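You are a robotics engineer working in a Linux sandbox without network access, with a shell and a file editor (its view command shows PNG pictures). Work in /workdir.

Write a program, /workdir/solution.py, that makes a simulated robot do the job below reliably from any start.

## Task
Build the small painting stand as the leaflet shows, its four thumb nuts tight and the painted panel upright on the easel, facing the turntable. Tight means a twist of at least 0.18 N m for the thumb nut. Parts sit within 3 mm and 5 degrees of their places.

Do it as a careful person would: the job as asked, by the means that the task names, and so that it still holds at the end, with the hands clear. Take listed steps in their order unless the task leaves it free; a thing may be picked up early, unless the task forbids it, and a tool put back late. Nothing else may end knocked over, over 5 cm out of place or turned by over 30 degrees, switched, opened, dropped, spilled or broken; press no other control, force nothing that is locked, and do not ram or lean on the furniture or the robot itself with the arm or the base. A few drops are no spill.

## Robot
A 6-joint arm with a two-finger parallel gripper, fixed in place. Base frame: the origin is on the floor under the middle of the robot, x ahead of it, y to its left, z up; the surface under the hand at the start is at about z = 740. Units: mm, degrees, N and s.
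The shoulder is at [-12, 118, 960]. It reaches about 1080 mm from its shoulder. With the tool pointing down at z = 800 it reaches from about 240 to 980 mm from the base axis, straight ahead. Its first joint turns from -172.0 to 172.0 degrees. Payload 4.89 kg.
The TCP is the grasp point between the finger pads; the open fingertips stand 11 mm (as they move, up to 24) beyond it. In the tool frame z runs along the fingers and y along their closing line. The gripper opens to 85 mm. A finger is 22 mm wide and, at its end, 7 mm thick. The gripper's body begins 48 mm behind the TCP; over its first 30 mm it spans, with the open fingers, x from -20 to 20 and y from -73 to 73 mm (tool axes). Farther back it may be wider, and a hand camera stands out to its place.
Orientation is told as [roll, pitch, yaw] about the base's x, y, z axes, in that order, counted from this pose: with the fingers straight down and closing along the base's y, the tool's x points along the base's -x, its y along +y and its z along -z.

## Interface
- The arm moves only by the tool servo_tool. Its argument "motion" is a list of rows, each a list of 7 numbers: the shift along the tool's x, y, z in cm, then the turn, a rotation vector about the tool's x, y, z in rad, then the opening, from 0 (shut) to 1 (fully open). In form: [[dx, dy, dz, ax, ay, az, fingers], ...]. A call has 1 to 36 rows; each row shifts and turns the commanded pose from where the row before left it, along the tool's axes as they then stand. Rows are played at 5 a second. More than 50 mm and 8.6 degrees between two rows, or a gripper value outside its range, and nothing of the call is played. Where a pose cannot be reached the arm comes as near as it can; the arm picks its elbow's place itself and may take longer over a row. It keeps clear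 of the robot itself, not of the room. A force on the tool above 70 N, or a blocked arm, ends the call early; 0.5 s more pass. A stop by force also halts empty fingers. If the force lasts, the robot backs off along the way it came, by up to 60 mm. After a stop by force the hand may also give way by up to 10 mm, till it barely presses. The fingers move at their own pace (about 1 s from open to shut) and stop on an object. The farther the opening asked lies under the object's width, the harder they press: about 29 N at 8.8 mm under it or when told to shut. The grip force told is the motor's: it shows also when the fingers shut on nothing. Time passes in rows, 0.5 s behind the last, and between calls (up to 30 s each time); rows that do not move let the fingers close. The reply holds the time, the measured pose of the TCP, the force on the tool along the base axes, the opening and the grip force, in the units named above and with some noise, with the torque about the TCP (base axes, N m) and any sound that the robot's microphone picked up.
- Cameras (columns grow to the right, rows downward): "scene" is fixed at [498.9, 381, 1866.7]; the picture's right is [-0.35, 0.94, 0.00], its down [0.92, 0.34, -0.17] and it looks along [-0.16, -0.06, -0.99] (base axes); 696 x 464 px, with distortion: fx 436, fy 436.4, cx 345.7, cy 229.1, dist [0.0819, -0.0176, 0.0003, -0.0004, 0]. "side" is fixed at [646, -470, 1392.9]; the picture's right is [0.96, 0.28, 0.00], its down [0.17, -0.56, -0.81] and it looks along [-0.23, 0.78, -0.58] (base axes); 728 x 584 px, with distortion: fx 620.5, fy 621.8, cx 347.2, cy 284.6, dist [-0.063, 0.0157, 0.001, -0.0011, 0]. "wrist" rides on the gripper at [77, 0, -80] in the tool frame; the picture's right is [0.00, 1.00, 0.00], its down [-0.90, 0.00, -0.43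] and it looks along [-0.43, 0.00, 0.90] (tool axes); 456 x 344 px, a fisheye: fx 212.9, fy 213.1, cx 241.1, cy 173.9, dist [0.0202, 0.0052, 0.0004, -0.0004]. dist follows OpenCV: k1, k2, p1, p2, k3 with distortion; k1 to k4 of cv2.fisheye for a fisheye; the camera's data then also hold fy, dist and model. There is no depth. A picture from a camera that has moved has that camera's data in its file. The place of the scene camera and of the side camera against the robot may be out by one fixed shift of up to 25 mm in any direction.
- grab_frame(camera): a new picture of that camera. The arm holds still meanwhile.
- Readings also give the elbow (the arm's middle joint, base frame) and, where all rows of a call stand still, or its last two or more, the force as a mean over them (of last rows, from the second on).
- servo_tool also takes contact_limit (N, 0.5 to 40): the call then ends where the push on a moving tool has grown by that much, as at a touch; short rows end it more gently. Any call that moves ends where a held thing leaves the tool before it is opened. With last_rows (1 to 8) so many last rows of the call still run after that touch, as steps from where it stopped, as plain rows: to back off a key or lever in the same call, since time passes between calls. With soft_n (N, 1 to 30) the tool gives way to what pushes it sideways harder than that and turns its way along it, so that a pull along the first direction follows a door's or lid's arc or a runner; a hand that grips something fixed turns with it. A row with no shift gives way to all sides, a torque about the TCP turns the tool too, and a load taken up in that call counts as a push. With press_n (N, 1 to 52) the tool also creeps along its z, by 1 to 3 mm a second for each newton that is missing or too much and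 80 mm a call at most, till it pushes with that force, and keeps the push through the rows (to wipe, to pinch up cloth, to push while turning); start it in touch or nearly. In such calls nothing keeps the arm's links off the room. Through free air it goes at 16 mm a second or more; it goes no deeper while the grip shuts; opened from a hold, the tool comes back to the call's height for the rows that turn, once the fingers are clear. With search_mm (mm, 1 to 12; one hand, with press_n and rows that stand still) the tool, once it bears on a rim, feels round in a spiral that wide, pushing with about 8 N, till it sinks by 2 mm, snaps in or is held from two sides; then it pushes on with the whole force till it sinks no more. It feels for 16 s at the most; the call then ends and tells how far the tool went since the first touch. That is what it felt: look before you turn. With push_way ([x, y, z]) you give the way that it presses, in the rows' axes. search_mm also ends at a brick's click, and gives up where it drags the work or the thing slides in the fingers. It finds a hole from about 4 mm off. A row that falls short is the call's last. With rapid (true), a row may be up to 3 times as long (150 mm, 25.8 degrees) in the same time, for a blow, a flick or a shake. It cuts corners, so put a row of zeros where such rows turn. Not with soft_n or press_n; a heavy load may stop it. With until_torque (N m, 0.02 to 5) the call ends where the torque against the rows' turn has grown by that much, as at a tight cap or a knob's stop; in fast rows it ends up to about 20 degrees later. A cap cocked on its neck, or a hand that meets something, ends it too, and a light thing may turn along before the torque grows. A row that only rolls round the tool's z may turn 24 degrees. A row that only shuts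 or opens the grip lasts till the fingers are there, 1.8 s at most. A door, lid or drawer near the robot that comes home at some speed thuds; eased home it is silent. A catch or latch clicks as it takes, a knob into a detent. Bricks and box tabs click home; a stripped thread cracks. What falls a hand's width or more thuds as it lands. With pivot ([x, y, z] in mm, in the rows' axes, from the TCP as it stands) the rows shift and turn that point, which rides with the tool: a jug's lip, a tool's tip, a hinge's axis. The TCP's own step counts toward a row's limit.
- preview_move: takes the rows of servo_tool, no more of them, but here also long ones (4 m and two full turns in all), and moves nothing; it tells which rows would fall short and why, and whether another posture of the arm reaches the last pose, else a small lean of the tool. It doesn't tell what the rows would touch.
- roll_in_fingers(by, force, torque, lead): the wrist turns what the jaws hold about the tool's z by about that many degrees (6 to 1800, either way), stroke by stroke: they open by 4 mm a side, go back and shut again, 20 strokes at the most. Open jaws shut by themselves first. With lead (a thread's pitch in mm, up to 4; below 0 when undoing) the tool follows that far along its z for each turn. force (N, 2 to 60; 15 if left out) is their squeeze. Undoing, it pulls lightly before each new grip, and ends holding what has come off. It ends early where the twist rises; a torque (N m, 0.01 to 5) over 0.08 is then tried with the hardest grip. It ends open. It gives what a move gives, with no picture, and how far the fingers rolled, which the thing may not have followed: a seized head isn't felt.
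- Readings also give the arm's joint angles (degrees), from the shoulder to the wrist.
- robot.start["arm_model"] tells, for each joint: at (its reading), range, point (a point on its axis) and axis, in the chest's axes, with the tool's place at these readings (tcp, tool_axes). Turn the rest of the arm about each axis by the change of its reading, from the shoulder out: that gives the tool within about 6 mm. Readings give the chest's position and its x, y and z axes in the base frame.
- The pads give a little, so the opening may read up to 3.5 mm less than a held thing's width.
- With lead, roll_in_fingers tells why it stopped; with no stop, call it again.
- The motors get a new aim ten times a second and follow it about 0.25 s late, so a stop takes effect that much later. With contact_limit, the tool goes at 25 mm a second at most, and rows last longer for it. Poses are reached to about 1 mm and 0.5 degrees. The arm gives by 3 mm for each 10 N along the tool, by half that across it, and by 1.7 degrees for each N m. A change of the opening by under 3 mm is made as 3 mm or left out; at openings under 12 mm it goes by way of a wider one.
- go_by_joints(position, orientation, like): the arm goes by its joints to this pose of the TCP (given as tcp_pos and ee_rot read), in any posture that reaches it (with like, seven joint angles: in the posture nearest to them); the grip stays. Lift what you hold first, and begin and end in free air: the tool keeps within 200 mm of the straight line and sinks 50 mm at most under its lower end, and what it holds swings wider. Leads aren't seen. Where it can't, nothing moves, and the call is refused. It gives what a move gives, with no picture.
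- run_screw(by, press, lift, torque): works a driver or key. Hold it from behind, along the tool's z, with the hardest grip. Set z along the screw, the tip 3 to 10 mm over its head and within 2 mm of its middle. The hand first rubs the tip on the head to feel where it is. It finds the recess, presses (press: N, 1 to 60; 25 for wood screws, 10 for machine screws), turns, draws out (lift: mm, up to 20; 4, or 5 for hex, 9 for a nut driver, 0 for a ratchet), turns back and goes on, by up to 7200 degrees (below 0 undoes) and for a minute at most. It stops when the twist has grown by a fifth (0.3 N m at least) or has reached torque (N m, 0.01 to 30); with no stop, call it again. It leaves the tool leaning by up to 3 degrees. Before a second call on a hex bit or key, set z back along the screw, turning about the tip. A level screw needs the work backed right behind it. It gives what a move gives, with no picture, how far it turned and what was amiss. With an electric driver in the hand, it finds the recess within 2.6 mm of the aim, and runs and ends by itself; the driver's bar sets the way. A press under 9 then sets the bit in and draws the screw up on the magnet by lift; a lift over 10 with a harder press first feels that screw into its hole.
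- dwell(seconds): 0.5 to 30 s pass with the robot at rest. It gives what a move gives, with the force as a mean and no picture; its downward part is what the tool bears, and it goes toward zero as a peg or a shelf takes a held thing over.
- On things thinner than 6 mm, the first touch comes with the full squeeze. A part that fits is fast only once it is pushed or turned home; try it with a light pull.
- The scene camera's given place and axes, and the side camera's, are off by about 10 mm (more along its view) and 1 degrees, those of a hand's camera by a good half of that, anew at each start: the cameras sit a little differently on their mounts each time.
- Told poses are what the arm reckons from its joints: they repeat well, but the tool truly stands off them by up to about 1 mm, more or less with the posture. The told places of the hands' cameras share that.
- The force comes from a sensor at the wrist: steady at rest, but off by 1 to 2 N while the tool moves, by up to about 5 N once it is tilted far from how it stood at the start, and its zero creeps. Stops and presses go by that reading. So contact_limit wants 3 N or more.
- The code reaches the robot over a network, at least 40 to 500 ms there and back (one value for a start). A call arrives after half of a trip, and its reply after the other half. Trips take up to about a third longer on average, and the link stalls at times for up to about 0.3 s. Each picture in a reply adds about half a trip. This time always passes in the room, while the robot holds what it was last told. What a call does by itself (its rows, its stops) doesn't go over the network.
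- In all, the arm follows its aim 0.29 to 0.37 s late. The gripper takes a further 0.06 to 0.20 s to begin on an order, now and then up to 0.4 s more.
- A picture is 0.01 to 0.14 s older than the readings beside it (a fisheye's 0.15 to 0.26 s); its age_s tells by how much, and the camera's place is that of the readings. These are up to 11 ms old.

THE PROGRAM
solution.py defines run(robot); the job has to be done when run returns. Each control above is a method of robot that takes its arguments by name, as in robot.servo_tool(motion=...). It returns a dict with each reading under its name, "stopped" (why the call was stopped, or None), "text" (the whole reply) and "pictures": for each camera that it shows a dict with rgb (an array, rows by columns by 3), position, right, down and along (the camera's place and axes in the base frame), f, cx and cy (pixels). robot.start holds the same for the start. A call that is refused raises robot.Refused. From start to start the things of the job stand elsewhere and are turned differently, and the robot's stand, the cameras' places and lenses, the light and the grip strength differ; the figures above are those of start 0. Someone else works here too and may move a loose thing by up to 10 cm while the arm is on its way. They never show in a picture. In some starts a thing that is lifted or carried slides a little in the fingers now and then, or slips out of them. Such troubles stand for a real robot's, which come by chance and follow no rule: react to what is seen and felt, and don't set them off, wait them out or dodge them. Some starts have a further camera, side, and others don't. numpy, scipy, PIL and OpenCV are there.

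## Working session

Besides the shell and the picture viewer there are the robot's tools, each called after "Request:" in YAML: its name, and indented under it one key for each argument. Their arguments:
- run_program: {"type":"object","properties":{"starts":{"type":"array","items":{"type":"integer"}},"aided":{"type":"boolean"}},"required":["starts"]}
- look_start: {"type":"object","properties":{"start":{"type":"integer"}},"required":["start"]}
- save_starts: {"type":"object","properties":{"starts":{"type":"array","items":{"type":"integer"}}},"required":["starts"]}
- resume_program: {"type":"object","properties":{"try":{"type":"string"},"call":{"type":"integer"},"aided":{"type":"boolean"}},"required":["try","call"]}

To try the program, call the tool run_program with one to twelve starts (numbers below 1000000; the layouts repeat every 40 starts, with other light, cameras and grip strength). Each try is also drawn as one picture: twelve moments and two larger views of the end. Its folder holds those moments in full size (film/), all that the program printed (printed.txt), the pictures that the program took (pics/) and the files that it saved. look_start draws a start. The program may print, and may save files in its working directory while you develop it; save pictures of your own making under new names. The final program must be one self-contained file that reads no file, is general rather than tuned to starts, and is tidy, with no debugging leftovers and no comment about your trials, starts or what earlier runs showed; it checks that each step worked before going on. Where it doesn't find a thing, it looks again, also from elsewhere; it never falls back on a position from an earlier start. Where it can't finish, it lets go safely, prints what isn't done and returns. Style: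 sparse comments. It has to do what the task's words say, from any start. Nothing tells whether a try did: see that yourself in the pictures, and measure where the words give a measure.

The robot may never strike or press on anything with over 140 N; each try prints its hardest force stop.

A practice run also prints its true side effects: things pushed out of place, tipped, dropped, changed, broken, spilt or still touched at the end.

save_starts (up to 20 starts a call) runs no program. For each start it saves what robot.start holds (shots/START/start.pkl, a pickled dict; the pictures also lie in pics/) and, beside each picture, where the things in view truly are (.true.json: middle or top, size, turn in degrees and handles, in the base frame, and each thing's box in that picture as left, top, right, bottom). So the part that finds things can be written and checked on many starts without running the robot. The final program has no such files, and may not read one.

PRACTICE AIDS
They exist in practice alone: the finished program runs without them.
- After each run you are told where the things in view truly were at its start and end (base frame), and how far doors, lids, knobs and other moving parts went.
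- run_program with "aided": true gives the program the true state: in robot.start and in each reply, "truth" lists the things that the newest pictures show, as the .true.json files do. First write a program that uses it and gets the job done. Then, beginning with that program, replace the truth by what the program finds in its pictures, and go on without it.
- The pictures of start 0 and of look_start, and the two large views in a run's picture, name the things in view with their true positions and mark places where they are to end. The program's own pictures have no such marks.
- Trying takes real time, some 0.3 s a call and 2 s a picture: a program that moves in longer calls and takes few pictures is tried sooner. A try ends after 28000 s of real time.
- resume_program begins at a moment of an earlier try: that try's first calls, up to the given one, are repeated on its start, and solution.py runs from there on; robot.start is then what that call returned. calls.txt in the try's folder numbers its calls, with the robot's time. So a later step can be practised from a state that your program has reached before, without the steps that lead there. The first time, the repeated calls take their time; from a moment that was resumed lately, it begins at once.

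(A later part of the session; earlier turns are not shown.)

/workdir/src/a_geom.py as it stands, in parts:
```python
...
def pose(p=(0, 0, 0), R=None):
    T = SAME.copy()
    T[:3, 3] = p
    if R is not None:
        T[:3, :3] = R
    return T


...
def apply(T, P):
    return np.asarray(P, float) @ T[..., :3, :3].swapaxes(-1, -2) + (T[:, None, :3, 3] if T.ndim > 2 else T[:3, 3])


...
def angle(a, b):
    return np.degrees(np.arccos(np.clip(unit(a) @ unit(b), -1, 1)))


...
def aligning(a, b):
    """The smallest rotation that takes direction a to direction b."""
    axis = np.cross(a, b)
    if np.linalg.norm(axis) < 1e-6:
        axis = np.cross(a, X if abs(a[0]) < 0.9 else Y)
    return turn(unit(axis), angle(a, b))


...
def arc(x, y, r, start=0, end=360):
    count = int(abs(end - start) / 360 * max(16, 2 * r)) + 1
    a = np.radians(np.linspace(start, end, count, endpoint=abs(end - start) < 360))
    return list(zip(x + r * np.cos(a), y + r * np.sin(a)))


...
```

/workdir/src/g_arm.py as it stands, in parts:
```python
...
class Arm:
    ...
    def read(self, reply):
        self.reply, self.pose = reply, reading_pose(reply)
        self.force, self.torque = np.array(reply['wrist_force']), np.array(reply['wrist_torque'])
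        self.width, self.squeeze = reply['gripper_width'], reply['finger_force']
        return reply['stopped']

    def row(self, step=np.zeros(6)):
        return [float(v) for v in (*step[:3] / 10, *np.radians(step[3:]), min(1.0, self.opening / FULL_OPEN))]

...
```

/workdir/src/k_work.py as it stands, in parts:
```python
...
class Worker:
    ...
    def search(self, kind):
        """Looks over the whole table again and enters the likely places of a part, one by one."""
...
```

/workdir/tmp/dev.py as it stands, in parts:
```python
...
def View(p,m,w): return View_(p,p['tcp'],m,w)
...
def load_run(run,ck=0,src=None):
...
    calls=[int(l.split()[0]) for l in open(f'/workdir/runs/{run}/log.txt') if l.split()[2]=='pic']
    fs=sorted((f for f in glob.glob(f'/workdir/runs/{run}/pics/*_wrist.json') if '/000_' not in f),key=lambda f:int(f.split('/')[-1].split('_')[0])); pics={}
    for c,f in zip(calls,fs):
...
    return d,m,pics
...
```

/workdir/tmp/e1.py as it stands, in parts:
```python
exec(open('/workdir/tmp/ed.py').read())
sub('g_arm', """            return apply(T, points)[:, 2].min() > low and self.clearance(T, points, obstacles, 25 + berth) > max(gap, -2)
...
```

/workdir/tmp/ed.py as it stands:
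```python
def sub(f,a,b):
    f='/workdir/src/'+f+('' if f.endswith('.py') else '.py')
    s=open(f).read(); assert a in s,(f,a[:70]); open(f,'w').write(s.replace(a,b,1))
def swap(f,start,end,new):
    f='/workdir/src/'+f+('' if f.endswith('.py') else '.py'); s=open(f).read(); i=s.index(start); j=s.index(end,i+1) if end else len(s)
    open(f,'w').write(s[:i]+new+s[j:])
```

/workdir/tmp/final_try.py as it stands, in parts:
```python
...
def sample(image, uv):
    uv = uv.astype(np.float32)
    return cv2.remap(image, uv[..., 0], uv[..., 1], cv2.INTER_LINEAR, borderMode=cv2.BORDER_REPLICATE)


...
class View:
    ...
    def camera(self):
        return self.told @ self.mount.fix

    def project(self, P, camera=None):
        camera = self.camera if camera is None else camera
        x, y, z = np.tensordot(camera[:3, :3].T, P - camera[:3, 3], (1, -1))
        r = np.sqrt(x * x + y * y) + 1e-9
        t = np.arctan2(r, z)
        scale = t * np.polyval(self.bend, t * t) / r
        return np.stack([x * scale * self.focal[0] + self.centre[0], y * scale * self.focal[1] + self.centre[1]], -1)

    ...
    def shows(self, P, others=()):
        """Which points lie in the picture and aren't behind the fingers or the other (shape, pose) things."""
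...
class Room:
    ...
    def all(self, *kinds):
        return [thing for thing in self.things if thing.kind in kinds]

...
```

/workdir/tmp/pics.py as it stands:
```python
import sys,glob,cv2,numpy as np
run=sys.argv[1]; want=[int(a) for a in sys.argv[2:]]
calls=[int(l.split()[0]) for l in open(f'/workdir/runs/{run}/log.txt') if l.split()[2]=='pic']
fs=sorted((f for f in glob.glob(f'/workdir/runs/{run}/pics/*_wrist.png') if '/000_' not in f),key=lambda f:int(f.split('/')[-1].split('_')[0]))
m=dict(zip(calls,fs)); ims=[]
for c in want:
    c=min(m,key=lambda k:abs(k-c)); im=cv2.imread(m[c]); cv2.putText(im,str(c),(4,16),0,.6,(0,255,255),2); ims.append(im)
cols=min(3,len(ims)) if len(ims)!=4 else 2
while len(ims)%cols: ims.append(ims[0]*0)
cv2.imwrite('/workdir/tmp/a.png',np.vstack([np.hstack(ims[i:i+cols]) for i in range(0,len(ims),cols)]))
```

View /workdir/runs/032_start148/film.png

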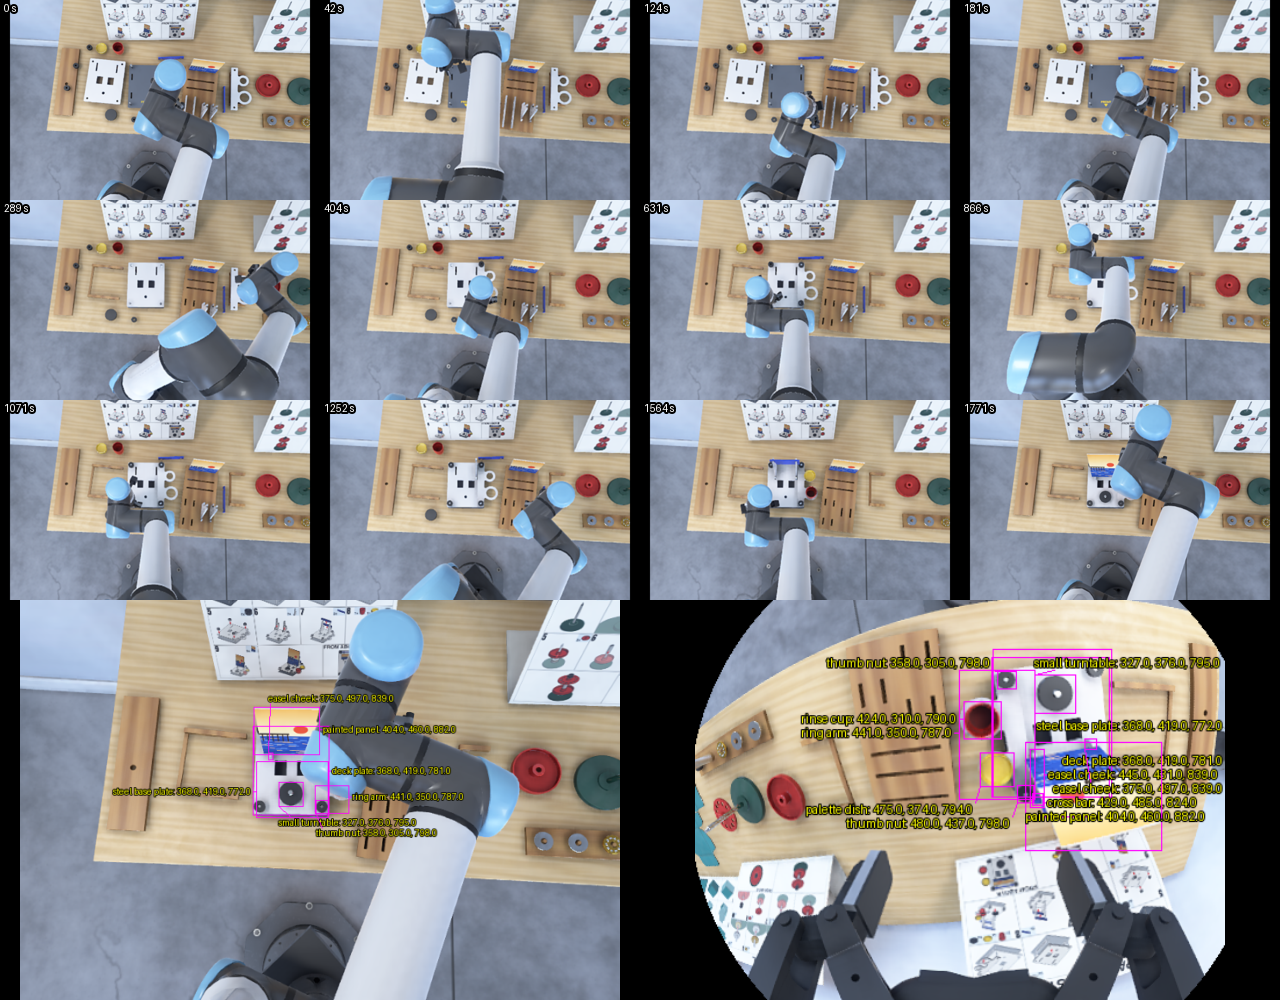

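```bash
cd /workdir && sed -n '292,324p' runs/032_start148/log.txt | cut -c1-300; cat src/h_survey.py | sed -n '1,175p'
```

```text
624  1544 STEP 15 turntable cpu 185.95
628  1552 pic [ 154.5 423.3 830.3 -179.9 2.4 -119.9]
630  1556 pic [176.1 415.1 827.7 179.9 16.6 -30.1]
630  1556 inspect turntable <[156.3 426.5 739.5 -0. 0. 0.2] d[-0. 0.1 0. -0. 0. -0. ] e0.90 c0.55 s0.72 n188>
633  1567 pic [ 156.4 426.9 830.8 -179.7 0.2 -104.7]
633  1567 pick <[156.4 426.8 739.3 0. -0. 165.2] d[ 0.1 0.4 -0.2 -0. 0. -0. ] e0.95 c0.69 s0.82 n94> 1.41 [ 0. 0. 30.9 180. 0. 90. ] [ 156.3 426.5 770.4 180. -0. -104.8] False [328.1 376. 777.1 -0. 0. 137.1]
638  1578 grip 53.20 37.20 [-0.6 -0.1 -0.5] [-0.2 0.2 -0.1 0.1 0.2 -0.1]
642  1584 pic [ 328.4 376.3 834.7 -179.8 -0.3 -132.9]
642  1584 hold <[327.7 375.4 803.7 0.3 0.1 137.1] d[ 0.8 -0. 0. 0. -0. 0. ] e0.54 c0.21 s0.38 n58> <[328.9 376.7 799.5 0.5 0.1 137.1] d[-1. 0. 4.2 -0. 0.2 -0. ] e0.97 c0.31 s0.64 n62> [ 0. -1. -4.2 0.2 -0. -0. ]
642  1584 stand deck <[367.9 419. 784.7 -0. 0. -43.3] d[ 0.3 0.5 -0.4 -0. 0. -0.4] e0.45 c0.44 s0.44 n113>
644  1588 pic [ 341.3 373. 950.4 -180. 2.6 -120.1]
645  1593 TROUBLE Slipped('it slipped out of the fingers')
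651  1605 pic [489.2 288.4 868.7 179.8 16.7 -89.9]
653  1609 pic [ 459.9 296.7 868.4 -179.9 16.6 -120.1]
653  1609 inspect turntable <[563.9 268.4 748.7 0. 0. 2.5] d[-0.1 -0.1 -0.5 0. 0. 0. ] e0.96 c0.89 s0.93 n120>
655  1616 pic [ 556.7 256.3 960.2 179.9 -11.6 -119.9]
657  1623 pic [ 510.3 360.4 930.2 -179.7 16.3 120.1]
657  1623 inspect turntable <[563.6 267.9 749.6 0. 0. 2.6] d[ 0. -0. -0.1 0. 0. -0. ] e0.95 c0.70 s0.83 n188>
659  1627 pic [ 510.3 360.4 930.2 -179.7 16.3 120.1]
661  1634 pic [560.6 266. 891.6 179.8 -11.5 30.3]
661  1634 inspect turntable <[563.8 267.8 749.3 0. 0. 3.3] d[ 0.1 -0.1 0.1 0. 0. 0. ] e0.74 c0.47 s0.61 n188>
664  1651 pic [ 552.1 260.4 842. 179.7 10. -146.7]
664  1651 pick <[563.8 268.2 749.4 0. 0. 123.3] d[ 0.1 0.3 0.1 -0. -0. 0. ] e0.82 c0.63 s0.73 n94> 5.27 [ 0. 3.4 33.1 180. 10. 90. ] [ 560.9 266. 782.4 180. 10. -146.7] False [328.1 376. 777.1 -0. 0. 137.1]
669  1662 grip 53.60 37.50 [-0.5 -0.6 0. ] [ 0.3 0.7 -0.7 -0. -0.1 -0. ]
673  1669 pic [ 325.7 372.8 838.3 179.7 10.1 -132.8]
673  1669 hold <[328.9 376.4 804.8 0.4 -0.3 137.3] d[-1.2 -0.1 0. 0. 0.3 -0. ] e0.91 c0.74 s0.82 n61> <[329.5 377.1 803.8 0.2 -0.2 137.3] d[-2.6 -0. -2.8 0. 0.1 -0. ] e0.88 c0.73 s0.80 n63> [-0.1 -2.1 -0.8 0.1 0. 0. ]
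673  1669 stand deck <[367.2 419.2 784.7 -0. 0. -42.8] d[-0.4 0.7 -0.4 -0. 0. 0.1] e0.58 c0.45 s0.52 n129>
674  1672 entry False 13.26 [ 0.2 0.5 13.2 0.1 -0.3 0.1] [-0.1 -0.8 -0.5]
675  1675 down True -0.84 [ 0.3 0.9 -0.9 0.1 -0.2 0.1] [-0.6 -0.1 0. ] [ 0.1 -0.1 -0. ]
678  1679 pic [ 316.6 365.2 869.2 179.8 10.1 -132.8]
678  1679 stand deck <[367.5 418.9 784.9 -0. 0. -43. ] d[ 0.3 -0.3 -0.2 -0. 0. -0.2] e0.77 c0.53 s0.65 n266>
678  1679 check turntable <[326.7 375.9 776.1 0. 0. -42.9] d[-1.1 -0.7 -1. 0. 0. -0. ] e1.00 c0.74 s0.87 n60> [ -0.4 -0.9 -0.9 0.1 -0.2 -179.8]
678  1679 STEP 16 panel cpu 213.05


# ---------------------------------------------------------------- telling what stands where

STOCK = {'nut': 4, 'bar': 2, 'cup': 1, 'dish': 1, 'turntable': 1}
BLOCK_HEIGHT, BASE_HEIGHT = 14, 11
SURE = 0.6
LEVEL = (8, 8, 4, 0.2, 0.2, 6)
HALF_TURN = pose(R=turn(Z, 180))
RACK_PLACES = ([('rib', pose((x, -73, 0))) for x in (-60, -20)] + [('cheek', pose((x, -67, 0))) for x in (20, 60)]
               + [('panel', pose((0, 132.4, -13.3)))])
BAR_SLOTS = [pose((0, y, -7)) for y in (42, 82)]


def best(fits):
    return max(fits, key=lambda fit: fit.score, default=None)


def fit_at(room, kind, T, views, sigma=LEVEL, reaches=(5, 3, 2, 1.5), without=()):
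    return Fit(kind, T, nearest(views, apply(T, SHAPES[kind].middle), 4), sigma, reaches, room.solids(*without))


def find_flat(room, chart, kind, lift=0, sigma=LEVEL):
    """The best fit of a large level thing, tried both ways round."""
    fits = []
    for suit, T in chart.peaks(kind, UPRIGHT, room.table + lift, 5):
        for flip in (SAME, HALF_TURN):
            fits.append(fit_at(room, kind, T @ flip, chart.views, sigma, (9, 7, 5, 3, 2, 1.5)))
            fits[-1].score += suit + fits[-1].edge
    fit = best(fit for fit in fits if fit.edge > 0.25 and fit.count > 100)
    if not fit:
        raise Trouble(f'the {kind} is not to be seen')
    return fit


def add_backdrop(room, chart, outward):
    """Enters the table's outline, the leaflets that stand on it and the wall behind it."""
    steps = np.arange(-250, 251, chart.cell)
    x, y = np.meshgrid(steps, steps)
    inside = (np.abs(x) < 215) & (y > -70) & (y < -45)
    band = (np.abs(x) < 245) & (y > -100) & (y < -45) & ((np.abs(x) > 226) | (y < -80))
    peaks = chart.peaks('leaflet', RESTS['leaflet'][0], room.table, 8, [np.float32(inside), np.float32(band)],
                        room.table + 5)
    fits = [fit_at(room, 'leaflet', T, chart.views, (15, 15, 0.5, 1, 1, 4), (12, 8, 5, 3, 2)) for _, T in peaks
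            if angle(np.cross(Z, T[:3, 0]), outward) < 35]
    for fit in sorted(fits, key=lambda fit: -fit.score):
        if fit.score > 0.5 and all(np.linalg.norm(fit.pose[:3, 3] - other.pose[:3, 3]) > 400
                                   for other in room.all('leaflet')):
            slid = [fit_at(room, 'leaflet', fit.pose @ pose((x, 0, 0)), chart.views, (8, 1, 0.5, 0.2, 0.2, 0.2), (6,))
                    for x in range(-120, 121, 20)]
            room.add('leaflet', best(slid).pose)
    wood = chart.grid[cv2.blur(chart.layer('wood', round(room.table))[0], (7, 7)) > 0.6]
    frame = min((level(0, 0, room.table, heading(outward) - 90 + yaw) for yaw in range(-15, 16)),
                key=lambda T: np.ptp(np.percentile(wood @ T[:2, 1], (0.2, 99.8))))
    room.top = frame[:2, :2], *np.percentile(wood @ frame[:2, :2], (0.2, 99.8), axis=0)
    room.add('wall', frame @ pose((0, room.top[2][1] + 25, 0)))


def weigh(room, fit, *without):
    """Marks a fit down where it would be hidden, float, sink into something or rest in an unusual way."""
    shape = SHAPES[fit.kind]
    P, obstacles = apply(fit.pose, shape.P), Obstacles(room.solids(*without), room.table)
    gap = obstacles.gap(P)
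    if fit.kind == 'turntable':  # its pin may stand in a hole
        gap = min(gap, obstacles.gap(P[shape.P[:, 2] > 7]), key=abs)
    misfit = max(gap, -1.5 * gap) if fit.kind in STOCK else gap - 4
    facing = sum(len(shape.edges(apply(inv(fit.pose), m.view.camera[:3, 3]))[0]) for m in fit.matches)
    fit.score -= (0.04 * ramp(fit.pose[2, 2], 1, -1) + 0.2 * ramp(misfit, 2, 7)
                  + 0.3 * ramp(room.table - P[:, 2].min(), 4, 8) + 0.35 * ramp(fit.count / (facing + 1), 0.4, 0.15))
    return fit


def find_loose(room, chart, kind, count, without=()):
    """Fits of a part in each way that it can rest, at the likeliest places; the best come first."""
    fits, shape = [], SHAPES[kind]
    for R in RESTS.get(kind, [UPRIGHT]):
        for _, T in chart.peaks(kind, R, room.table + 5, count):
            p = apply(T, shape.middle)
            T = resting(kind, T[:3, :3], *p[:2], room.floor(p, *without))
            flips = [T] if abs(R[2, 2]) > 0.9 and shape.round else [T, pose(p) @ HALF_TURN @ pose(-p) @ T]
            fits += [fit_at(room, kind, U, chart.views, (6, 6, 5, 2, 2, 10), without=without) for U in flips]
    return sorted((weigh(room, fit, *without) for fit in fits if fit.count > 25 and fit.colour > 0.15),
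                  key=lambda fit: -fit.score)


def intrudes(room, fit, *without):
    """Whether the fit would lie inside another part or under a leaflet."""
    shape = SHAPES[fit.kind]
    P = apply(fit.pose, shape.P[::3])
    for thing in room.things:
        if thing.kind == 'leaflet':
            x, y, z = apply(inv(thing.pose), P).T
            if ((np.abs(x) < thing.shape.high[0]) & (y > 0) & (z > 0)).mean() > 0.3:
                return True
        elif thing not in without and (thing.kind in RESTS or (fit.kind, thing.kind) == ('panel', 'deck')):
            if shape.round and thing.shape.round:
                if np.linalg.norm(thing.middle - P.mean(0)) < 0.6 * (shape.radius + thing.shape.radius):
                    return True
            elif (thing.shape.distance(apply(inv(thing.pose), P)) < 1.5).mean() > 0.3:
                return True
    return False


def front_first(T, views):
    """Turns the base plate's pose so that its yellow FRONT mark lies towards -y."""
    patch = np.array([(x, y, 0) for x in range(-20, 21, 2) for y in range(-100, -72, 2)])[None]

    def yellow(U):
        return sum(1 - sample(view.maps['steel'], view.project(apply(U, patch))).mean()
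                   for view in nearest(views, T[:3, 3], 4))

    return max((T, T @ HALF_TURN), key=yellow)


def painted_first(T, views, before):
    """Turns the panel's pose so that its painted face looks towards -y and the painted sea is at its foot."""
    face = np.array([(x, 0, z) for x in range(-55, 56, 10) for z in (20, 30, 40, 50, 120, 135, 150, 165)])
    sea = np.where(face[:, 2] < 89, 1, -1)

    def suit(U):
        total, P = -np.linalg.norm(U[:3, 3] - before[:3, 3]) / 100, apply(U, face)
        for view in views:
            blue = sample(view.maps['blue'], view.project(P[None]))[0]
            total += view.shows(P) @ (blue * sea - 0.12) * max(0, unit(P.mean(0) - view.camera[:3, 3]) @ U[:3, 1])
        note('paint', U, total)  #D
        return total

    return max((T @ flip @ over for flip in (SAME, HALF_TURN) for over in (SAME, pose((0, 0, 178), turn(Y, 180)))),
               key=suit)


def take_stock(room, views, base):
    """Calibrates the camera and enters all that the views show into the room."""
    centre = unit(base[:3, 3] * (1, 1, 0)) * 580
    deck = find_flat(room, Chart(views, centre, 640, 4.0), 'deck', BLOCK_HEIGHT)
    (base, deck), _ = calibrate(views[0].mount, [('base', base), ('deck', deck.pose)], views)
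    room.table = base[2, 3] - BASE_HEIGHT
    room.add('base', front_first(levelled(base), views))
    room.add('deck', best(fit_at(room, 'deck', deck @ flip, views) for flip in (SAME, HALF_TURN)).pose)
    coarse, fine = Chart(views, centre, 720, 4.0), Chart(views, centre, 600, 2.5)
    for kind, lift in (('board', 0), ('ring', BLOCK_HEIGHT), ('rack', 0)):
        fit = find_flat(room, coarse, kind, lift, (8, 8, 0.2, 0.05, 0.05, 6))
        note(kind, fit)  #D
        room.add(kind, fit.pose)
    for plate in room.all('deck', 'ring'):
        room.add(plate.kind + ' rest', plate.pose)
    rack = room.all('rack')[0]
    options = [[fit_at(room, kind, rack.pose @ flip @ T, views, (4, 4, 0.05, 1, 1, 2), (4, 3, 2, 1.5))
                for kind, T in RACK_PLACES] for flip in (SAME, HALF_TURN)]
    k = np.argmax([sum(fit.score for fit in fits) for fits in options])
    if np.median([fit.edge for fit in options[k]]) < 0.5:
        raise Trouble('the parts in the rack are not to be seen')
    rack.pose = rack.pose @ (HALF_TURN if k else SAME)
    for fit in options[k]:
        note(fit.kind, fit)  #D
        room.add(fit.kind, fit.pose)
    add_backdrop(room, coarse, rack.pose[:3, 1] * np.sign(rack.pose[:3, 1] @ centre))
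    for kind in ('turntable', 'cup', 'dish', 'bar', 'nut'):
        fits = find_loose(room, fine, kind, 3 * STOCK[kind])
        for fit in fits:
            if len(room.all(kind)) < STOCK[kind] and fit.score > 0.2 and not intrudes(room, fit):
                note(kind, fit)  #D
                room.add(kind, fit.pose)
    bare = (coarse.layer('wood', round(room.table))[0] > 0.75).astype(np.uint8)
    space = cv2.distanceTransform(bare, cv2.DIST_L2, 3) * coarse.cell
    room.spots = np.dstack([coarse.grid, space])[::5, ::5][space[::5, ::5] > 30]


def righting(kind, T):
    """The least turn that leaves a part as it would rest on a level floor."""
    R = T[:3, :3]
    ups = [unit(Z - R[:, 2] * R[2, 2] + 1e-9) if SHAPES[kind].round and abs(rest[2, 2]) < 0.1 else R @ rest[2]
           for rest in RESTS.get(kind, [UPRIGHT])]
    return aligning(max(ups, key=lambda up: up[2]), Z)
```

```bash
cd /workdir && sed -n '175,312p' src/h_survey.py; python3 tmp/pics.py 032_start148 630 642 653 657 661 678
```

```text
def settle(room, fit, views, *without):
    """Refits a part that stands nearly as it would on a level floor so that it does so exactly."""
    shape, R = SHAPES[fit.kind], righting(fit.kind, fit.pose)
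    if angle(R[2], Z) > 5:
        return fit
    middle = apply(fit.pose, shape.middle)
    T = pose(middle, R @ fit.pose[:3, :3]) @ pose(-shape.middle)
    floor = room.floor(middle, *without)
    gap = apply(T, shape.P)[:, 2].min() - floor
    free = fit_at(room, fit.kind, T, views, (3, 3, 2, 0.01, 0.01, 3), (2, 1.5), without)
    may_stand_in_slot = floor > room.table and T[2, 2] > 0.9
    if abs(gap) <= (3 if may_stand_in_slot else 9):
        down = fit_at(room, fit.kind, shifted(T, -gap * Z), views, (3, 3, 0.1, 0.01, 0.01, 3), (5, 3, 2, 1.5), without)
        free = down if down.score > free.score - 0.15 else free
    return free if free.score > fit.score - 0.2 else fit


def colour_volume(room, thing, views, low, cell, size):
    """How well each cell of a box fits the part's colour; what other parts account for counts little."""
    P = (low + cell * np.moveaxis(np.indices(size), 0, -1)).reshape(size[0], -1, 3)
    total = 0
    for view in views:
        cap = np.ones(view.rgb.shape[:2], np.float32)
        for other in room.things:
            if other is not thing and COLOURS.get(other.kind, 'brown') != 'brown':
                points = apply(other.pose, other.shape.P)
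                points = points[view.shows(points)]
                if len(points):
                    cv2.fillConvexPoly(cap, cv2.convexHull(view.project(points).astype(np.int32)), 0.45)
        uv, eye = view.project(P), view.camera[:3, 3]
        behind = eye + (P - eye) * (eye[2] - room.table) / np.maximum(eye[2] - P[..., 2:], 1)
        own = sample(np.minimum(view.maps[COLOURS[thing.kind]], cap), uv)
        own = np.minimum(own, 0.3 + room.over_table(behind, 15))
        total = total + 0.3 + sample(view.clear, uv / 4) * (own - 0.3)
    return (total * room.over_table(P, -20)).reshape(size) / len(views)


def attitudes(room, thing, views, count=3000, cell=4.0):
    """Poses of a plate, at any slant, in which it fills what shows its colour; found by random climbing."""
    shape, chance, reach = thing.shape, np.random.default_rng(0), 110 + thing.shape.radius
    low, size = np.r_[thing.middle[:2] - reach, room.table - cell], np.array([2 * reach, 2 * reach, 220]) // cell
    volume = colour_volume(room, thing, views, low, cell, size.astype(int))
    volume[..., 0] = 0
    P = chance.uniform(shape.low - 14, shape.high + 14, (4000, 3)) - shape.middle
    P -= np.outer(P @ shape.axes[2], shape.axes[2])
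    away = shape.distance(P + shape.middle)
    P = np.vstack([P[away < -1][:60], P[(away > 5) & (away < 14)][:40]])

    def suit(R, p):
        cells = np.clip((P @ R.as_matrix().swapaxes(1, 2) + (p - low)[:, None]) / cell + 0.5, 0, size - 1)
        values = volume[tuple(np.moveaxis(cells.astype(int), -1, 0))]
        return values[:, :60].mean(1) - 0.6 * values[:, 60:].mean(1)

    odds = volume.ravel().astype(float) ** 6
    p = low + cell * np.c_[np.unravel_index(chance.choice(len(odds), count, p=odds / odds.sum()), volume.shape)]
    R = Rotation.from_quat(chance.normal(size=(count, 4)))
    score = suit(R, p)
    for step in np.geomspace(16, 1.5, 110):
        jump = chance.normal(0, step, (count, 6)) * (chance.random((count, 6)) < 0.5)
        S, q = R * Rotation.from_rotvec(jump[:, :3], degrees=True), p + jump[:, 3:]
        new = suit(S, q)
        better = (new > score)[:, None]
        R = Rotation.from_quat(np.where(better, S.as_quat(), R.as_quat()))
        p, score = np.where(better, q, p), np.maximum(new, score)
    found = []
    for k in np.argsort(-score)[:400]:
        T = pose(p[k], R[int(k)].as_matrix()) @ pose(-shape.middle)
        if len(found) < 24 and all(sum(apart(T, U)) > 14 for U in found):
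            found.append(T)
    return found


def leaning(room, kind, T, views, *without):
    """Fits of a plate that stands at T but may have rocked over in its slot."""
    return [fit_at(room, kind, T @ pose(R=turn(SHAPES[kind].axes[0], lean)), views, (3, 3, 0.15, 3, 3, 3),
                   (4, 3, 3, 2, 1.5), without) for lean in range(-10, 11, 2)]


def on_deck(room, views, *without):
    """Fits of a cheek that lies on the deck, whose colour it shares; its dark holes give it away."""
    deck, shape, found = room.all('deck')[0], SHAPES['cheek'], []
    chart, steps = Chart(views, deck.middle, 170, 1.5), np.arange(-60, 61) * 1.5
    for R, lift in itertools.product(RESTS['cheek'], (0, 6, 12)):
        P = (np.dstack(np.meshgrid(steps, steps, 0)) @ R + shape.middle)[..., 1:]
        away = np.linalg.norm(P[:, :, None] - CHEEK_HOLES, axis=-1).min(-1)
        stencils = np.float32(away < 3), np.float32((away > 6) & (away < 14) & (shape.section.distance(P) < -1.5))
        floor = deck.pose[2, 3] + lift
        found += chart.peaks('cheek', R, floor, 2, stencils, floor + 6, 'hole')
    fits = [fit_at(room, 'cheek', T @ pose(shape.middle, turn(axis, tilt)) @ pose(-shape.middle), views,
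                   (4, 4, 4, 6, 6, 4), (3, 3, 3, 2, 1.5), without)
            for suit, T in sorted(found, key=lambda peak: -peak[0])[:4] if suit > 0.45
            for axis, tilt in ((Y, 0), (Y, 6), (Y, -6), (Z, 10), (Z, -10))]
    note('holes', [round(s, 2) for s, _ in found], max(fits, key=lambda fit: fit.edge, default=None))  #D
    for fit in fits:
        fit.score = fit.edge + 0.2
    return sorted((fit for fit in fits if fit.edge > 0.5 and fit.count > 150), key=lambda fit: -fit.edge)[:1]


def identify(room, thing, views):
    """The best fit of a loose part in close views, whichever way up it lies."""
    kind, shape, guess = thing.kind, thing.shape, thing.pose
    fits = [fit_at(room, kind, guess, views, (5, 5, 3, 1, 1, 4), (7, 5, 3, 2, 1.5), [thing])]
    if shape.round or kind == 'bar' or fits[0].score < 0.7:
        chart = Chart(views, apply(guess, shape.middle), 130 + shape.radius, 2.0)
        fits += find_loose(room, chart, kind, 2, [thing])

    def merit(fit):
        slanted = min(angle(righting(kind, fit.pose)[2], Z), angle(fit.pose[:3, 2], Z)) > 3
        return (fit.score - 0.15 * ramp(np.linalg.norm(apply(fit.pose, shape.middle) - thing.middle), 20, 40)
                - slanted * (0.12 if shape.round else 0.2))

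    def tilted(T, *reaches, tilt=15):
        fit = fit_at(room, kind, T, views, (5, 5, 5, tilt, tilt, 8), (*reaches, 5, 3, 3, 2, 1.5), [thing])
        return weigh(room, settle(room, fit, views, thing), thing)

    fits = sorted((fit for fit in fits if not intrudes(room, fit, thing)), key=merit, reverse=True)
    fits = [tilted(fit.pose, tilt=tilt) for fit in fits[:4] for tilt in (0.1, 15)]
    if kind in FAINT and guess[2, 2] > 0.9:
        fits += leaning(room, kind, guess, views, thing)
        near = [fit for fit in fits if max(apart(fit.pose, guess)) < 12 and fit.count > 100]
        for fit in near:
            fit.score = max(fit.score, fit.edge - 0.07 + 0.15 * fit.colour)
        if any(fit.score > SURE for fit in near):
            return best(near)
    if max(map(merit, fits), default=0) < 0.7:
        if kind == 'cheek':
            fits += on_deck(room, views, thing)
        if not shape.round:
            slanted = [tilted(T, 8) for T in attitudes(room, thing, views)]
            fits += [fit for fit in slanted if not intrudes(room, fit, thing)]
        elif fits:
            T = max(fits, key=merit).pose
            middle = pose(apply(T, shape.middle))
            fits += [tilted(middle @ pose(R=turn(turn(Z, yaw) @ X, 25) @ R) @ pose(-shape.middle), 8, 5)
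                     for R in (T[:3, :3], turn(Z, heading(T[:3, 0]))) for yaw in range(0, 360, 60)]
    return max((fit for fit in fits if fit.count > 25), key=merit, default=None)
```

View /workdir/tmp/a.png

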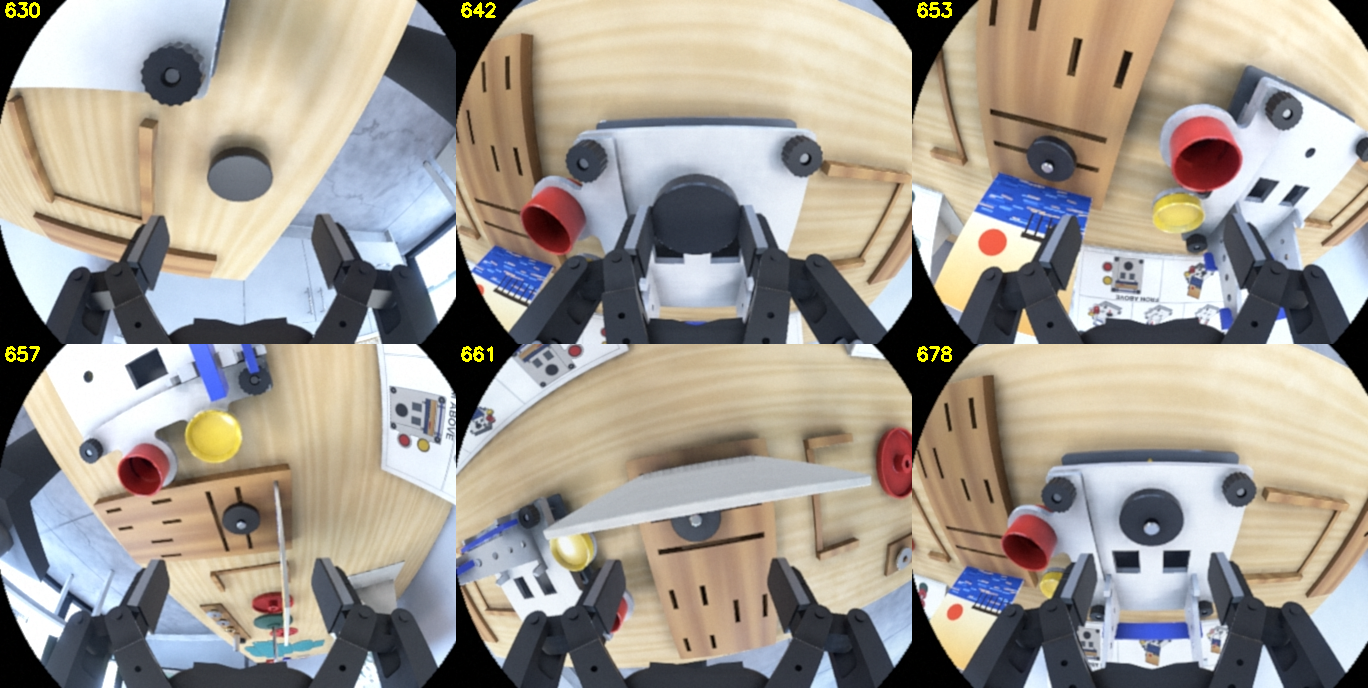

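```bash
cd /workdir && cat tmp/dev.py | head -70; cat tmp/st2.py | head -30; ls runs | cut -d_ -f1 | uniq -c | tail -14
```

```text
import pickle,glob,sys,os,json
src=''.join(open(f).read() for f in sorted(glob.glob('/workdir/src/[a-y]_*.py')))
exec(compile(src,'lib','exec'),globals())
View_=View
def View(p,m,w): return View_(p,p['tcp'],m,w)
import re
np.set_printoptions(suppress=True,precision=2,linewidth=170)
def P6_(T):
    e=Rotation.from_matrix(T[:3,:3]).as_euler('xyz',degrees=True); return np.r_[T[:3,3],e].round(2)
def draw(view,items,k=3,crop=None,raw=False):
    im=cv2.resize(view.rgb[:,:,::-1],None,fx=k,fy=k,interpolation=cv2.INTER_CUBIC)
    pts=[]
    for kind,T in items:
        m=view.match(kind,T,1.5,[(SHAPES[a],b) for a,b in items if b is not T])
        if not len(m.P): continue
        uv=view.project(apply(T,m.P)); pts.append(uv)
        for u,w,o in zip(uv,m.weight,m.off):
            if not raw: cv2.circle(im,tuple(np.round(((u+.5)*k-.5)*16).astype(int).tolist()),14,(0,200,0) if w>0.2 and abs(o)<.8 else (0,0,255),-1,cv2.LINE_AA,4)
    if crop and pts:
        c=(np.vstack(pts).min(0)+np.vstack(pts).max(0))/2*k
        im=cv2.getRectSubPix(im,crop,(float(c[0]),float(c[1])))
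    return im
def sheet(ims,cols,name='/workdir/tmp/a.png'):
    ims=list(ims)
    while len(ims)%cols: ims.append(ims[0]*0)
    cv2.imwrite(name,np.vstack([np.hstack(ims[i:i+cols]) for i in range(0,len(ims),cols)]))
def load_survey(i):
    s=pickle.load(open(f'/workdir/shots/{i}/start.pkl','rb'))
    pics,base=pickle.load(open(f'/workdir/runs/015_start{i}/survey.pkl','rb'))
    m=Mount(); m.offsets=[np.zeros(3)]; views=[View(p,m,85) for p in pics]
    if os.path.exists(f'/workdir/tmp/room{i}.pkl'):
        items,table,m.fix=pickle.load(open(f'/workdir/tmp/room{i}.pkl','rb')); m.doubt=2
    else: items=None
    return s,views,base,items
def load_run(run,ck=0,src=None):
    d=pickle.load(open(f'/workdir/runs/{src or run}/ck{ck}.pkl','rb')); m=Mount(cv2.imread(f'/workdir/runs/{run}/pics/000_wrist.png')[:,:,::-1]); _,m.fix,m.doubt,m.gain=d['mount']
    tcps={int(l.split()[0]):[float(v) for v in re.search(r'\[(.*)\]',l).group(1).split()[:3]] for l in open(f'/workdir/runs/{run}/log.txt') if l.split()[2]=='pic'}
    calls=[int(l.split()[0]) for l in open(f'/workdir/runs/{run}/log.txt') if l.split()[2]=='pic']
    fs=sorted((f for f in glob.glob(f'/workdir/runs/{run}/pics/*_wrist.json') if '/000_' not in f),key=lambda f:int(f.split('/')[-1].split('_')[0])); pics={}
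    for c,f in zip(calls,fs):
        p=json.load(open(f)); p['rgb']=cv2.imread(f[:-4]+'png')[:,:,::-1].copy(); p['tcp']=tcps[c]; pics[c]=p
    return d,m,pics
def room_of(d):
    r=Room(d['table']); r.spots=d['spots']
    for k,T,s in d['things']: r.add(k,T).seat=STEPS[s[0]] if s else None
    A=r.all('wall')[0].pose; q=r.spots[:,:2]@A[:2,:2]
    r.top=d.get('top') or (A[:2,:2],q.min(0)-35,np.r_[q[:,0].max()+35,A[:2,3]@A[:2,1]-25])
    return r
import glob,re,collections,numpy as np,sys
D=collections.defaultdict(list)
for f in sorted(sum((glob.glob(f'runs/{r}_*/log.txt') for r in sys.argv[1:]),[])):
    L=[l.split(None,2) for l in open(f) if ' pic ' not in l]; step=None; run=f.split('/')[1].replace('_start',':')
    for i,(c,t,l) in enumerate(L):
        w=l.split(); nxt=L[i+1][2] if i+1<len(L) else ''
        if w[0]=='STEP': step=w[2]
        m=re.search(r' e(\d\.\d\d) c(-?\d\.\d\d) s(-?\d\.\d\d) n(\d+)',l)
        if not m: continue
        e,col,s,n=map(float,m.groups())
        if w[0]=='inspect' and nxt.startswith(('pick','drag')): D['inspect s',w[1]].append((s,run+'@'+c))
        if w[0]=='pick' and nxt.startswith(('grip','pinch')) and n>20: D['pick s',step].append((s,run+'@'+c)); D['pick e',step].append((e,run+'@'+c))
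        if w[0]=='check' and n>=25 and not nxt.startswith('TROUBLE'): D['check e' if step!='review' else 'review e',w[1]].append((e,run+'@'+c))
        if w[0]=='stand' and n>=60: D['stand e',w[1]].append((e,run+'@'+c))
for k in sorted(D):
    v=sorted(D[k]); print(k,len(v),'med',v[len(v)//2][0],' '.join(f'{a}({b})' for a,b in v[:5]))
      2 018
      2 019
      2 020
      3 021
      4 022
      8 023
      1 024
     12 025
     12 026
     12 027
     12 028
     12 030
     12 031
     12 032
```

```bash
cd /workdir && cat > tmp/e2.py <<'EOF'
exec(open('/workdir/tmp/ed.py').read())
sub('h_survey', '''def take_stock(room, views, base):''', '''def pin_shine(T, views):
    """How much lighter than its disc the place is where the pin of an overturned turntable would end."""
    up = T[:3, 2] * np.sign(T[2, 2])
    face = pose(apply(T, (0, 0, 14)) + 6 * up, aligning(Z, up))
    P = apply(face, [(x, y, 8) for x, y in itertools.product((-2, 0, 2), repeat=2)] + [(*p, 0) for p in arc(0, 0, 19)])
    shines = []
    for view in views:
        seen = view.shows(P)
        if seen[:9].all() and seen.mean() > 0.5 and angle(view.camera[:3, 3] - face[:3, 3], up) < 50:
            light = np.log(sample(view.light, view.project(P[None, seen]))[0].sum(-1) + 0.01)
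            shines.append(np.median(light[:9]) - np.median(light[9:]))
    return shines


def take_stock(room, views, base):''')
EOF
python3 tmp/e2.py; grep -n "def arc" -A8 src/a_geom.py
cat > tmp/t_pin.py <<'EOF'
exec(open('/workdir/tmp/dev.py').read())
def T_of(s):
    v=[float(x) for x in s.split()]; return pose(v[:3],Rotation.from_euler('xyz',v[3:],degrees=True).as_matrix())
out=[]
for f in sorted(sum((glob.glob(f'/workdir/runs/{r}_*/log.txt') for r in sys.argv[1:]),[])):
    run=f.split('/')[-2]; L=open(f).read().split('\n')
    hits=[(int(l.split()[0]),l.split()[2],re.search(r'<\[(.*?)\]',l).group(1),l) for l in L if re.search(r'(inspect|check) turntable <',l)]
    if not hits: continue
    try:
        cks=sorted(int(x.split('ck')[-1][:-4]) for x in glob.glob(f'/workdir/runs/{run}/ck*.pkl'))
        d,m,pics=load_run(run,cks[-1])
    except Exception as e: print(run,e); continue
    calls=sorted(pics); row=[]
    for c,w,s,l in hits:
        i=max(k for k,x in enumerate(calls) if x<=c); T=T_of(s)
        vs=[View(pics[x],m,85) for x in calls[i-(w=='inspect'):i+1]]
        row.append(f'{w[0]}{c}:{"U" if T[2,2]>.7 else "I" if T[2,2]<-.7 else "S"}'+str(np.round(pin_shine(T,vs),1)))
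    print(run,' '.join(row))
EOF
python3 tmp/t_pin.py 028 030 031 032 027 026
```

```text
95:def arc(x, y, r, start=0, end=360):
96-    count = int(abs(end - start) / 360 * max(16, 2 * r)) + 1
97-    a = np.radians(np.linspace(start, end, count, endpoint=abs(end - start) < 360))
98-    return list(zip(x + r * np.cos(a), y + r * np.sin(a)))
99-
100-
101-def rounded(hx, hy, r):
102-    return (arc(hx - r, hy - r, r, 0, 90) + arc(r - hx, hy - r, r, 90, 180)
103-            + arc(r - hx, r - hy, r, 180, 270) + arc(hx - r, r - hy, r, 270, 360))
026_start52 i863:U[ 0.1 -0. ] c880:U[-0.1] c912:U[0.]
026_start58 i701:U[ 0.2 -0. ] c718:U[-0.2] c749:U[-0.]
026_start59 i645:U[-0.1 -0. ] c662:U[-0.2] c693:U[0.]
026_start62 i743:U[-0. -0.] c760:U[-0.3] c792:U[-0.]
026_start63 i738:U[ 0.1 -0. ] c755:U[-0.1] c786:U[0.1]
026_start76 i688:U[-0.1 -0.1] c705:U[-0.2] c739:U[-0.]
026_start82 i958:U[-0.  -0.1] c975:U[-0.1] c1010:U[-0.]
026_start84 i692:U[-0.1 -0. ] i732:U[ 0.1 -0. ] i772:U[ 0.1 -0. ] c791:U[-0.2] c829:U[0.]
026_start85 i706:U[-0.   0.1] i708:U[ 0. -0.] i710:U[-0.1  0.1] i730:U[ 0.1 -0.1] i732:U[-0.1  0.1] i734:U[ 0.1 -0. ] i755:U[0.  0.2] c774:U[-0.] c814:U[-0.]
027_start104 i995:U[-0. -0.] i1015:U[2.1 1.7] i1020:I[2.4 2.3] i1022:I[2.3 2.5] i1026:I[2.5 2. ] i1028:I[2.  2.1] i1030:I[2.1 1.5] i1050:I[1.4 2.1] i1052:I[2.2 2.1] i1054:I[2.1 2.5] i1059:U[-0.1 -0.3] i1065:U[] i1071:U[0.  0.7] i1077:U[]
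027_start105 i788:U[ 0. -0.] i808:U[2.2] i812:U[2.3 2.5] i814:U[2.5 1.9] i818:U[1.9 2.5] c835:U[2.4]
027_start106 i781:U[-0.  0.] i783:U[ 0.  -0.1] i803:U[1.5 1.9] i807:U[2.2 2.4] i809:U[2.4 1.9] i813:U[1.9 2.4] i815:U[2.4 2.2] i817:U[2.2 1.7] i838:U[2.2 1.7] i841:U[1.7 1.9] i843:U[1.9 2.2] i863:U[1.9 2.2] i865:U[2.2 1.7] i868:U[1.7 1.9] i889:U[2.  1.5] i891:U[1.5 2.2] i893:U[2.2 2.3] i897:U[]
027_start111 i1207:U[-0. -0.] i1209:U[-0. -0.] i1229:U[1.8 2.2] i1233:I[1.8 1.6] i1235:I[1.6 2.1] i1239:I[2.1 1.9] i1241:I[1.9 2.2] i1243:I[2.2 2.3] i1263:I[1.5 1.8] i1265:I[1.8 2. ] i1267:I[2.  1.5] i1271:S[] i1273:S[] i1275:S[] i1298:I[1.5 1.9] i1300:I[1.9 2.1] i1302:I[2.1 1.9] i1306:S[] i1311:S[] i1316:S[] i1320:S[] i1341:I[2.5 2.1] i1343:I[2.1 0.5] i1345:I[0.5 2.2] i1351:U[-0. -0.]
027_start112 i910:U[0. 0.] i930:U[-0. -0.] i934:U[-0.1  0. ] i936:U[0. 0.] i940:U[ 0. -0.] c963:U[-0.]
027_start93 i711:U[ 0. -0.] i732:U[-0.2 -0.1] i736:U[-0.1  0. ] c753:U[-0.3]
027_start96 i783:U[ 0.5 -0. ] i803:U[ 0.2 -0. ] i807:U[-0.  -0.1] c824:U[-0.1]
027_start97 i746:U[ 0. -0.] i766:U[ 0. -0.] i770:U[-0.  0.] c787:U[-0.1]
028_start53 i622:U[-0.1 -0.1] c641:U[-0.4] c672:U[0.]
028_start55 i680:U[ 0. -0.] c697:U[-0.3] c736:U[0.]
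028_start56 i637:U[ 0. -0.] c655:U[-0.1] c688:U[-0.]
028_start57 i621:I[ 0.1 -0. ] i623:I[-0.   0.2] i645:I[1.9 1.8] i649:I[1.4 2.2] i651:I[2.2 2.2] i673:I[1.5 1. ] i677:I[1.1 2.2] i679:I[2.2 1.9] i701:I[1.5 1. ] i705:I[1.2 2.2] i707:I[2.2 2.2] i729:I[1.7 1. ] i733:I[1.2 2.2] i735:I[2.2 2.3] i757:I[1.5 0.9] i761:I[1.1 1.6] i763:I[1.6 2.1] i769:I[2.1 2.2] i771:I[2.2 1.1] i793:I[1.5 1. ] i797:I[0.9 2.2] i799:I[2.2 2.3] i821:I[1.8 1.1] i825:I[1.2 2.2] i827:I[2.2 2. ] i849:I[1.8 1.1] i853:I[1.1 2.2] i855:I[2.2 2.3] i877:I[1.5 1. ] i881:I[1.1 2.2] i883:I[2.2 2.3] i905:I[1.6 1. ] i909:I[1.  2.2] i911:I[2.2 1.9] i917:I[1.9 2.2] i919:I[2.2 1. ] i941:I[1.5 1. ] i945:I[1.2 2.2] i947:I[2.2 2.3] i969:I[1.5 1. ] i973:I[1.1 2.2] i975:I[2.2 2.2] i997:I[1.7 1.1] i1001:I[1.1 2.2] i1003:I[2.2 2.3] i1025:I[1.6 1. ] i1029:I[1.1 2.2] i1031:I[2.2 1.9] i1053:I[1.6 1. ] i1057:I[1.1 1.5] i1059:I[1.5 2.2] i1065:I[2.3 2.2] i1067:I[2.2 1.1] i1089:I[1.5 1. ] i1093:I[1.1 2.2] i1095:I[2.2 2.2] i1117:I[1.5 1. ] i1121:I[1.1 1.6] i1123:I[1.6 2.1] i1145:I[1.6 1.1] i1149:I[1.  2.2] i1151:I[2.2 2.1] i1173:I[1.7 1.1] i1177:I[1.2 2.2] i1179:I[2.2 2.3] i1201:I[1.5 1.6] i1205:I[2.  1.7] i1207:I[1.7 2. ] i1213:I[1.9 1.7] i1215:I[1.7 1.9] i1237:I[1.4 1. ] i1241:I[1.1 2.2] i1243:I[2.2 2. ] i1265:I[1.5 1. ] i1269:I[1.  1.6] i1271:I[1.5 1.9] i1293:I[1.5 1. ] i1297:I[1.1 2.2] i1299:I[2.2 2.3] i1321:I[1.6 1. ] i1325:I[1.2 2.2] i1327:I[2.2 2.2] i1349:I[1.5 1.1] i1353:I[1.1 2.2] i1355:I[2.2 2.2]
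028_start60 i660:U[ 0.1 -0. ] c677:U[-0.1] c722:U[0.]
028_start64 i624:U[-0.1 -0. ] c641:U[-0.2] c672:U[-0.]
028_start65 i645:U[-0.1 -0.1] c662:U[-0.2] c693:U[-0.1]
028_start66 i650:U[ 0. -0.] c667:U[-0.] c703:U[-0.1]
028_start68 i629:U[-0.1 -0.1] c646:U[-0.3] c678:U[-0.]
028_start69 i631:U[-0.1 -0. ] i633:U[-0. -0.] c650:U[-0.] c681:U[-0.]
028_start70 i924:U[-0.1 -0. ] c941:U[-0.1] c974:U[-0.]
030_start115 i162:U[ 0. -0.] i182:I[1.7] i186:I[1.9 1.7] i188:I[1.7 1. ] i192:I[1.  1.7] i194:I[1.7 1.9] i217:U[ 0.1 -0. ] i221:U[-0.1  0. ] c238:U[-0.1]
030_start116 i159:U[-0.1  0. ] i179:U[-0.  -0.1] i183:U[-0. -0.] i187:U[0.1 0. ] c204:U[-0.1]
031_start67 i666:U[-0.1 -0.1] c683:U[-0.1] c714:U[0.]
031_start73 i667:U[-0.1 -0.1] c684:U[-0.1] c715:U[0.]
031_start74 i687:U[0.  0.1] c704:U[-0.2] c741:U[]
031_start75 i705:U[-0.1 -0.1] c722:U[-0.1] c756:U[-0.]
031_start77 i635:U[-0.1 -0. ] c652:U[-0.3] c689:U[-0.]
031_start78 i678:U[-0.1 -0. ] c695:U[-0.2] c726:U[-0.]
031_start81 i656:U[ 0. -0.] c673:U[-0.1] c704:U[-0.]
031_start83 i671:U[-0. -0.] c688:U[-0.3] c719:U[0.]
031_start86 i1045:U[0.1 0. ] c1062:U[-0.1] c1095:U[]
032_start142 i714:U[ 0. -0.] c731:U[-0.2] c762:U[-0.]
032_start143 i702:U[0.1 0.4] c719:U[-0.1] c752:U[-0.3]
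032_start144 i645:U[-0.2 -0. ] c662:U[-0.2] c693:U[-0.1]
032_start145 i646:U[-0.1 -0. ] c663:U[-0.2] c697:U[-0.]
032_start146 i627:U[ 0. -0.] c646:U[-0.] c680:U[]
032_start148 i630:U[-0.1 -0. ] i653:U[2.1 2.1] i657:U[1.7 2. ] i661:U[1.9 1.2] c678:U[2.3] c709:U[1.4]
032_start149 i659:U[-0.1 -0. ] c676:U[-0.] c722:U[0.]
032_start150 i635:U[-0.2 -0. ] c652:U[-0.1] c685:U[0.]
032_start151 i670:U[ 0.1 -0. ] c687:U[-0.3] c718:U[-0.]
032_start152 i691:U[-0.1 -0. ] c714:U[-0.2] c745:U[-0.1]
032_start159 i824:U[-0.1 -0. ] c841:U[-0.1] c873:U[0.1]
032_start160 i668:U[-0.1 -0.1] c686:U[-0.] c722:U[]
```

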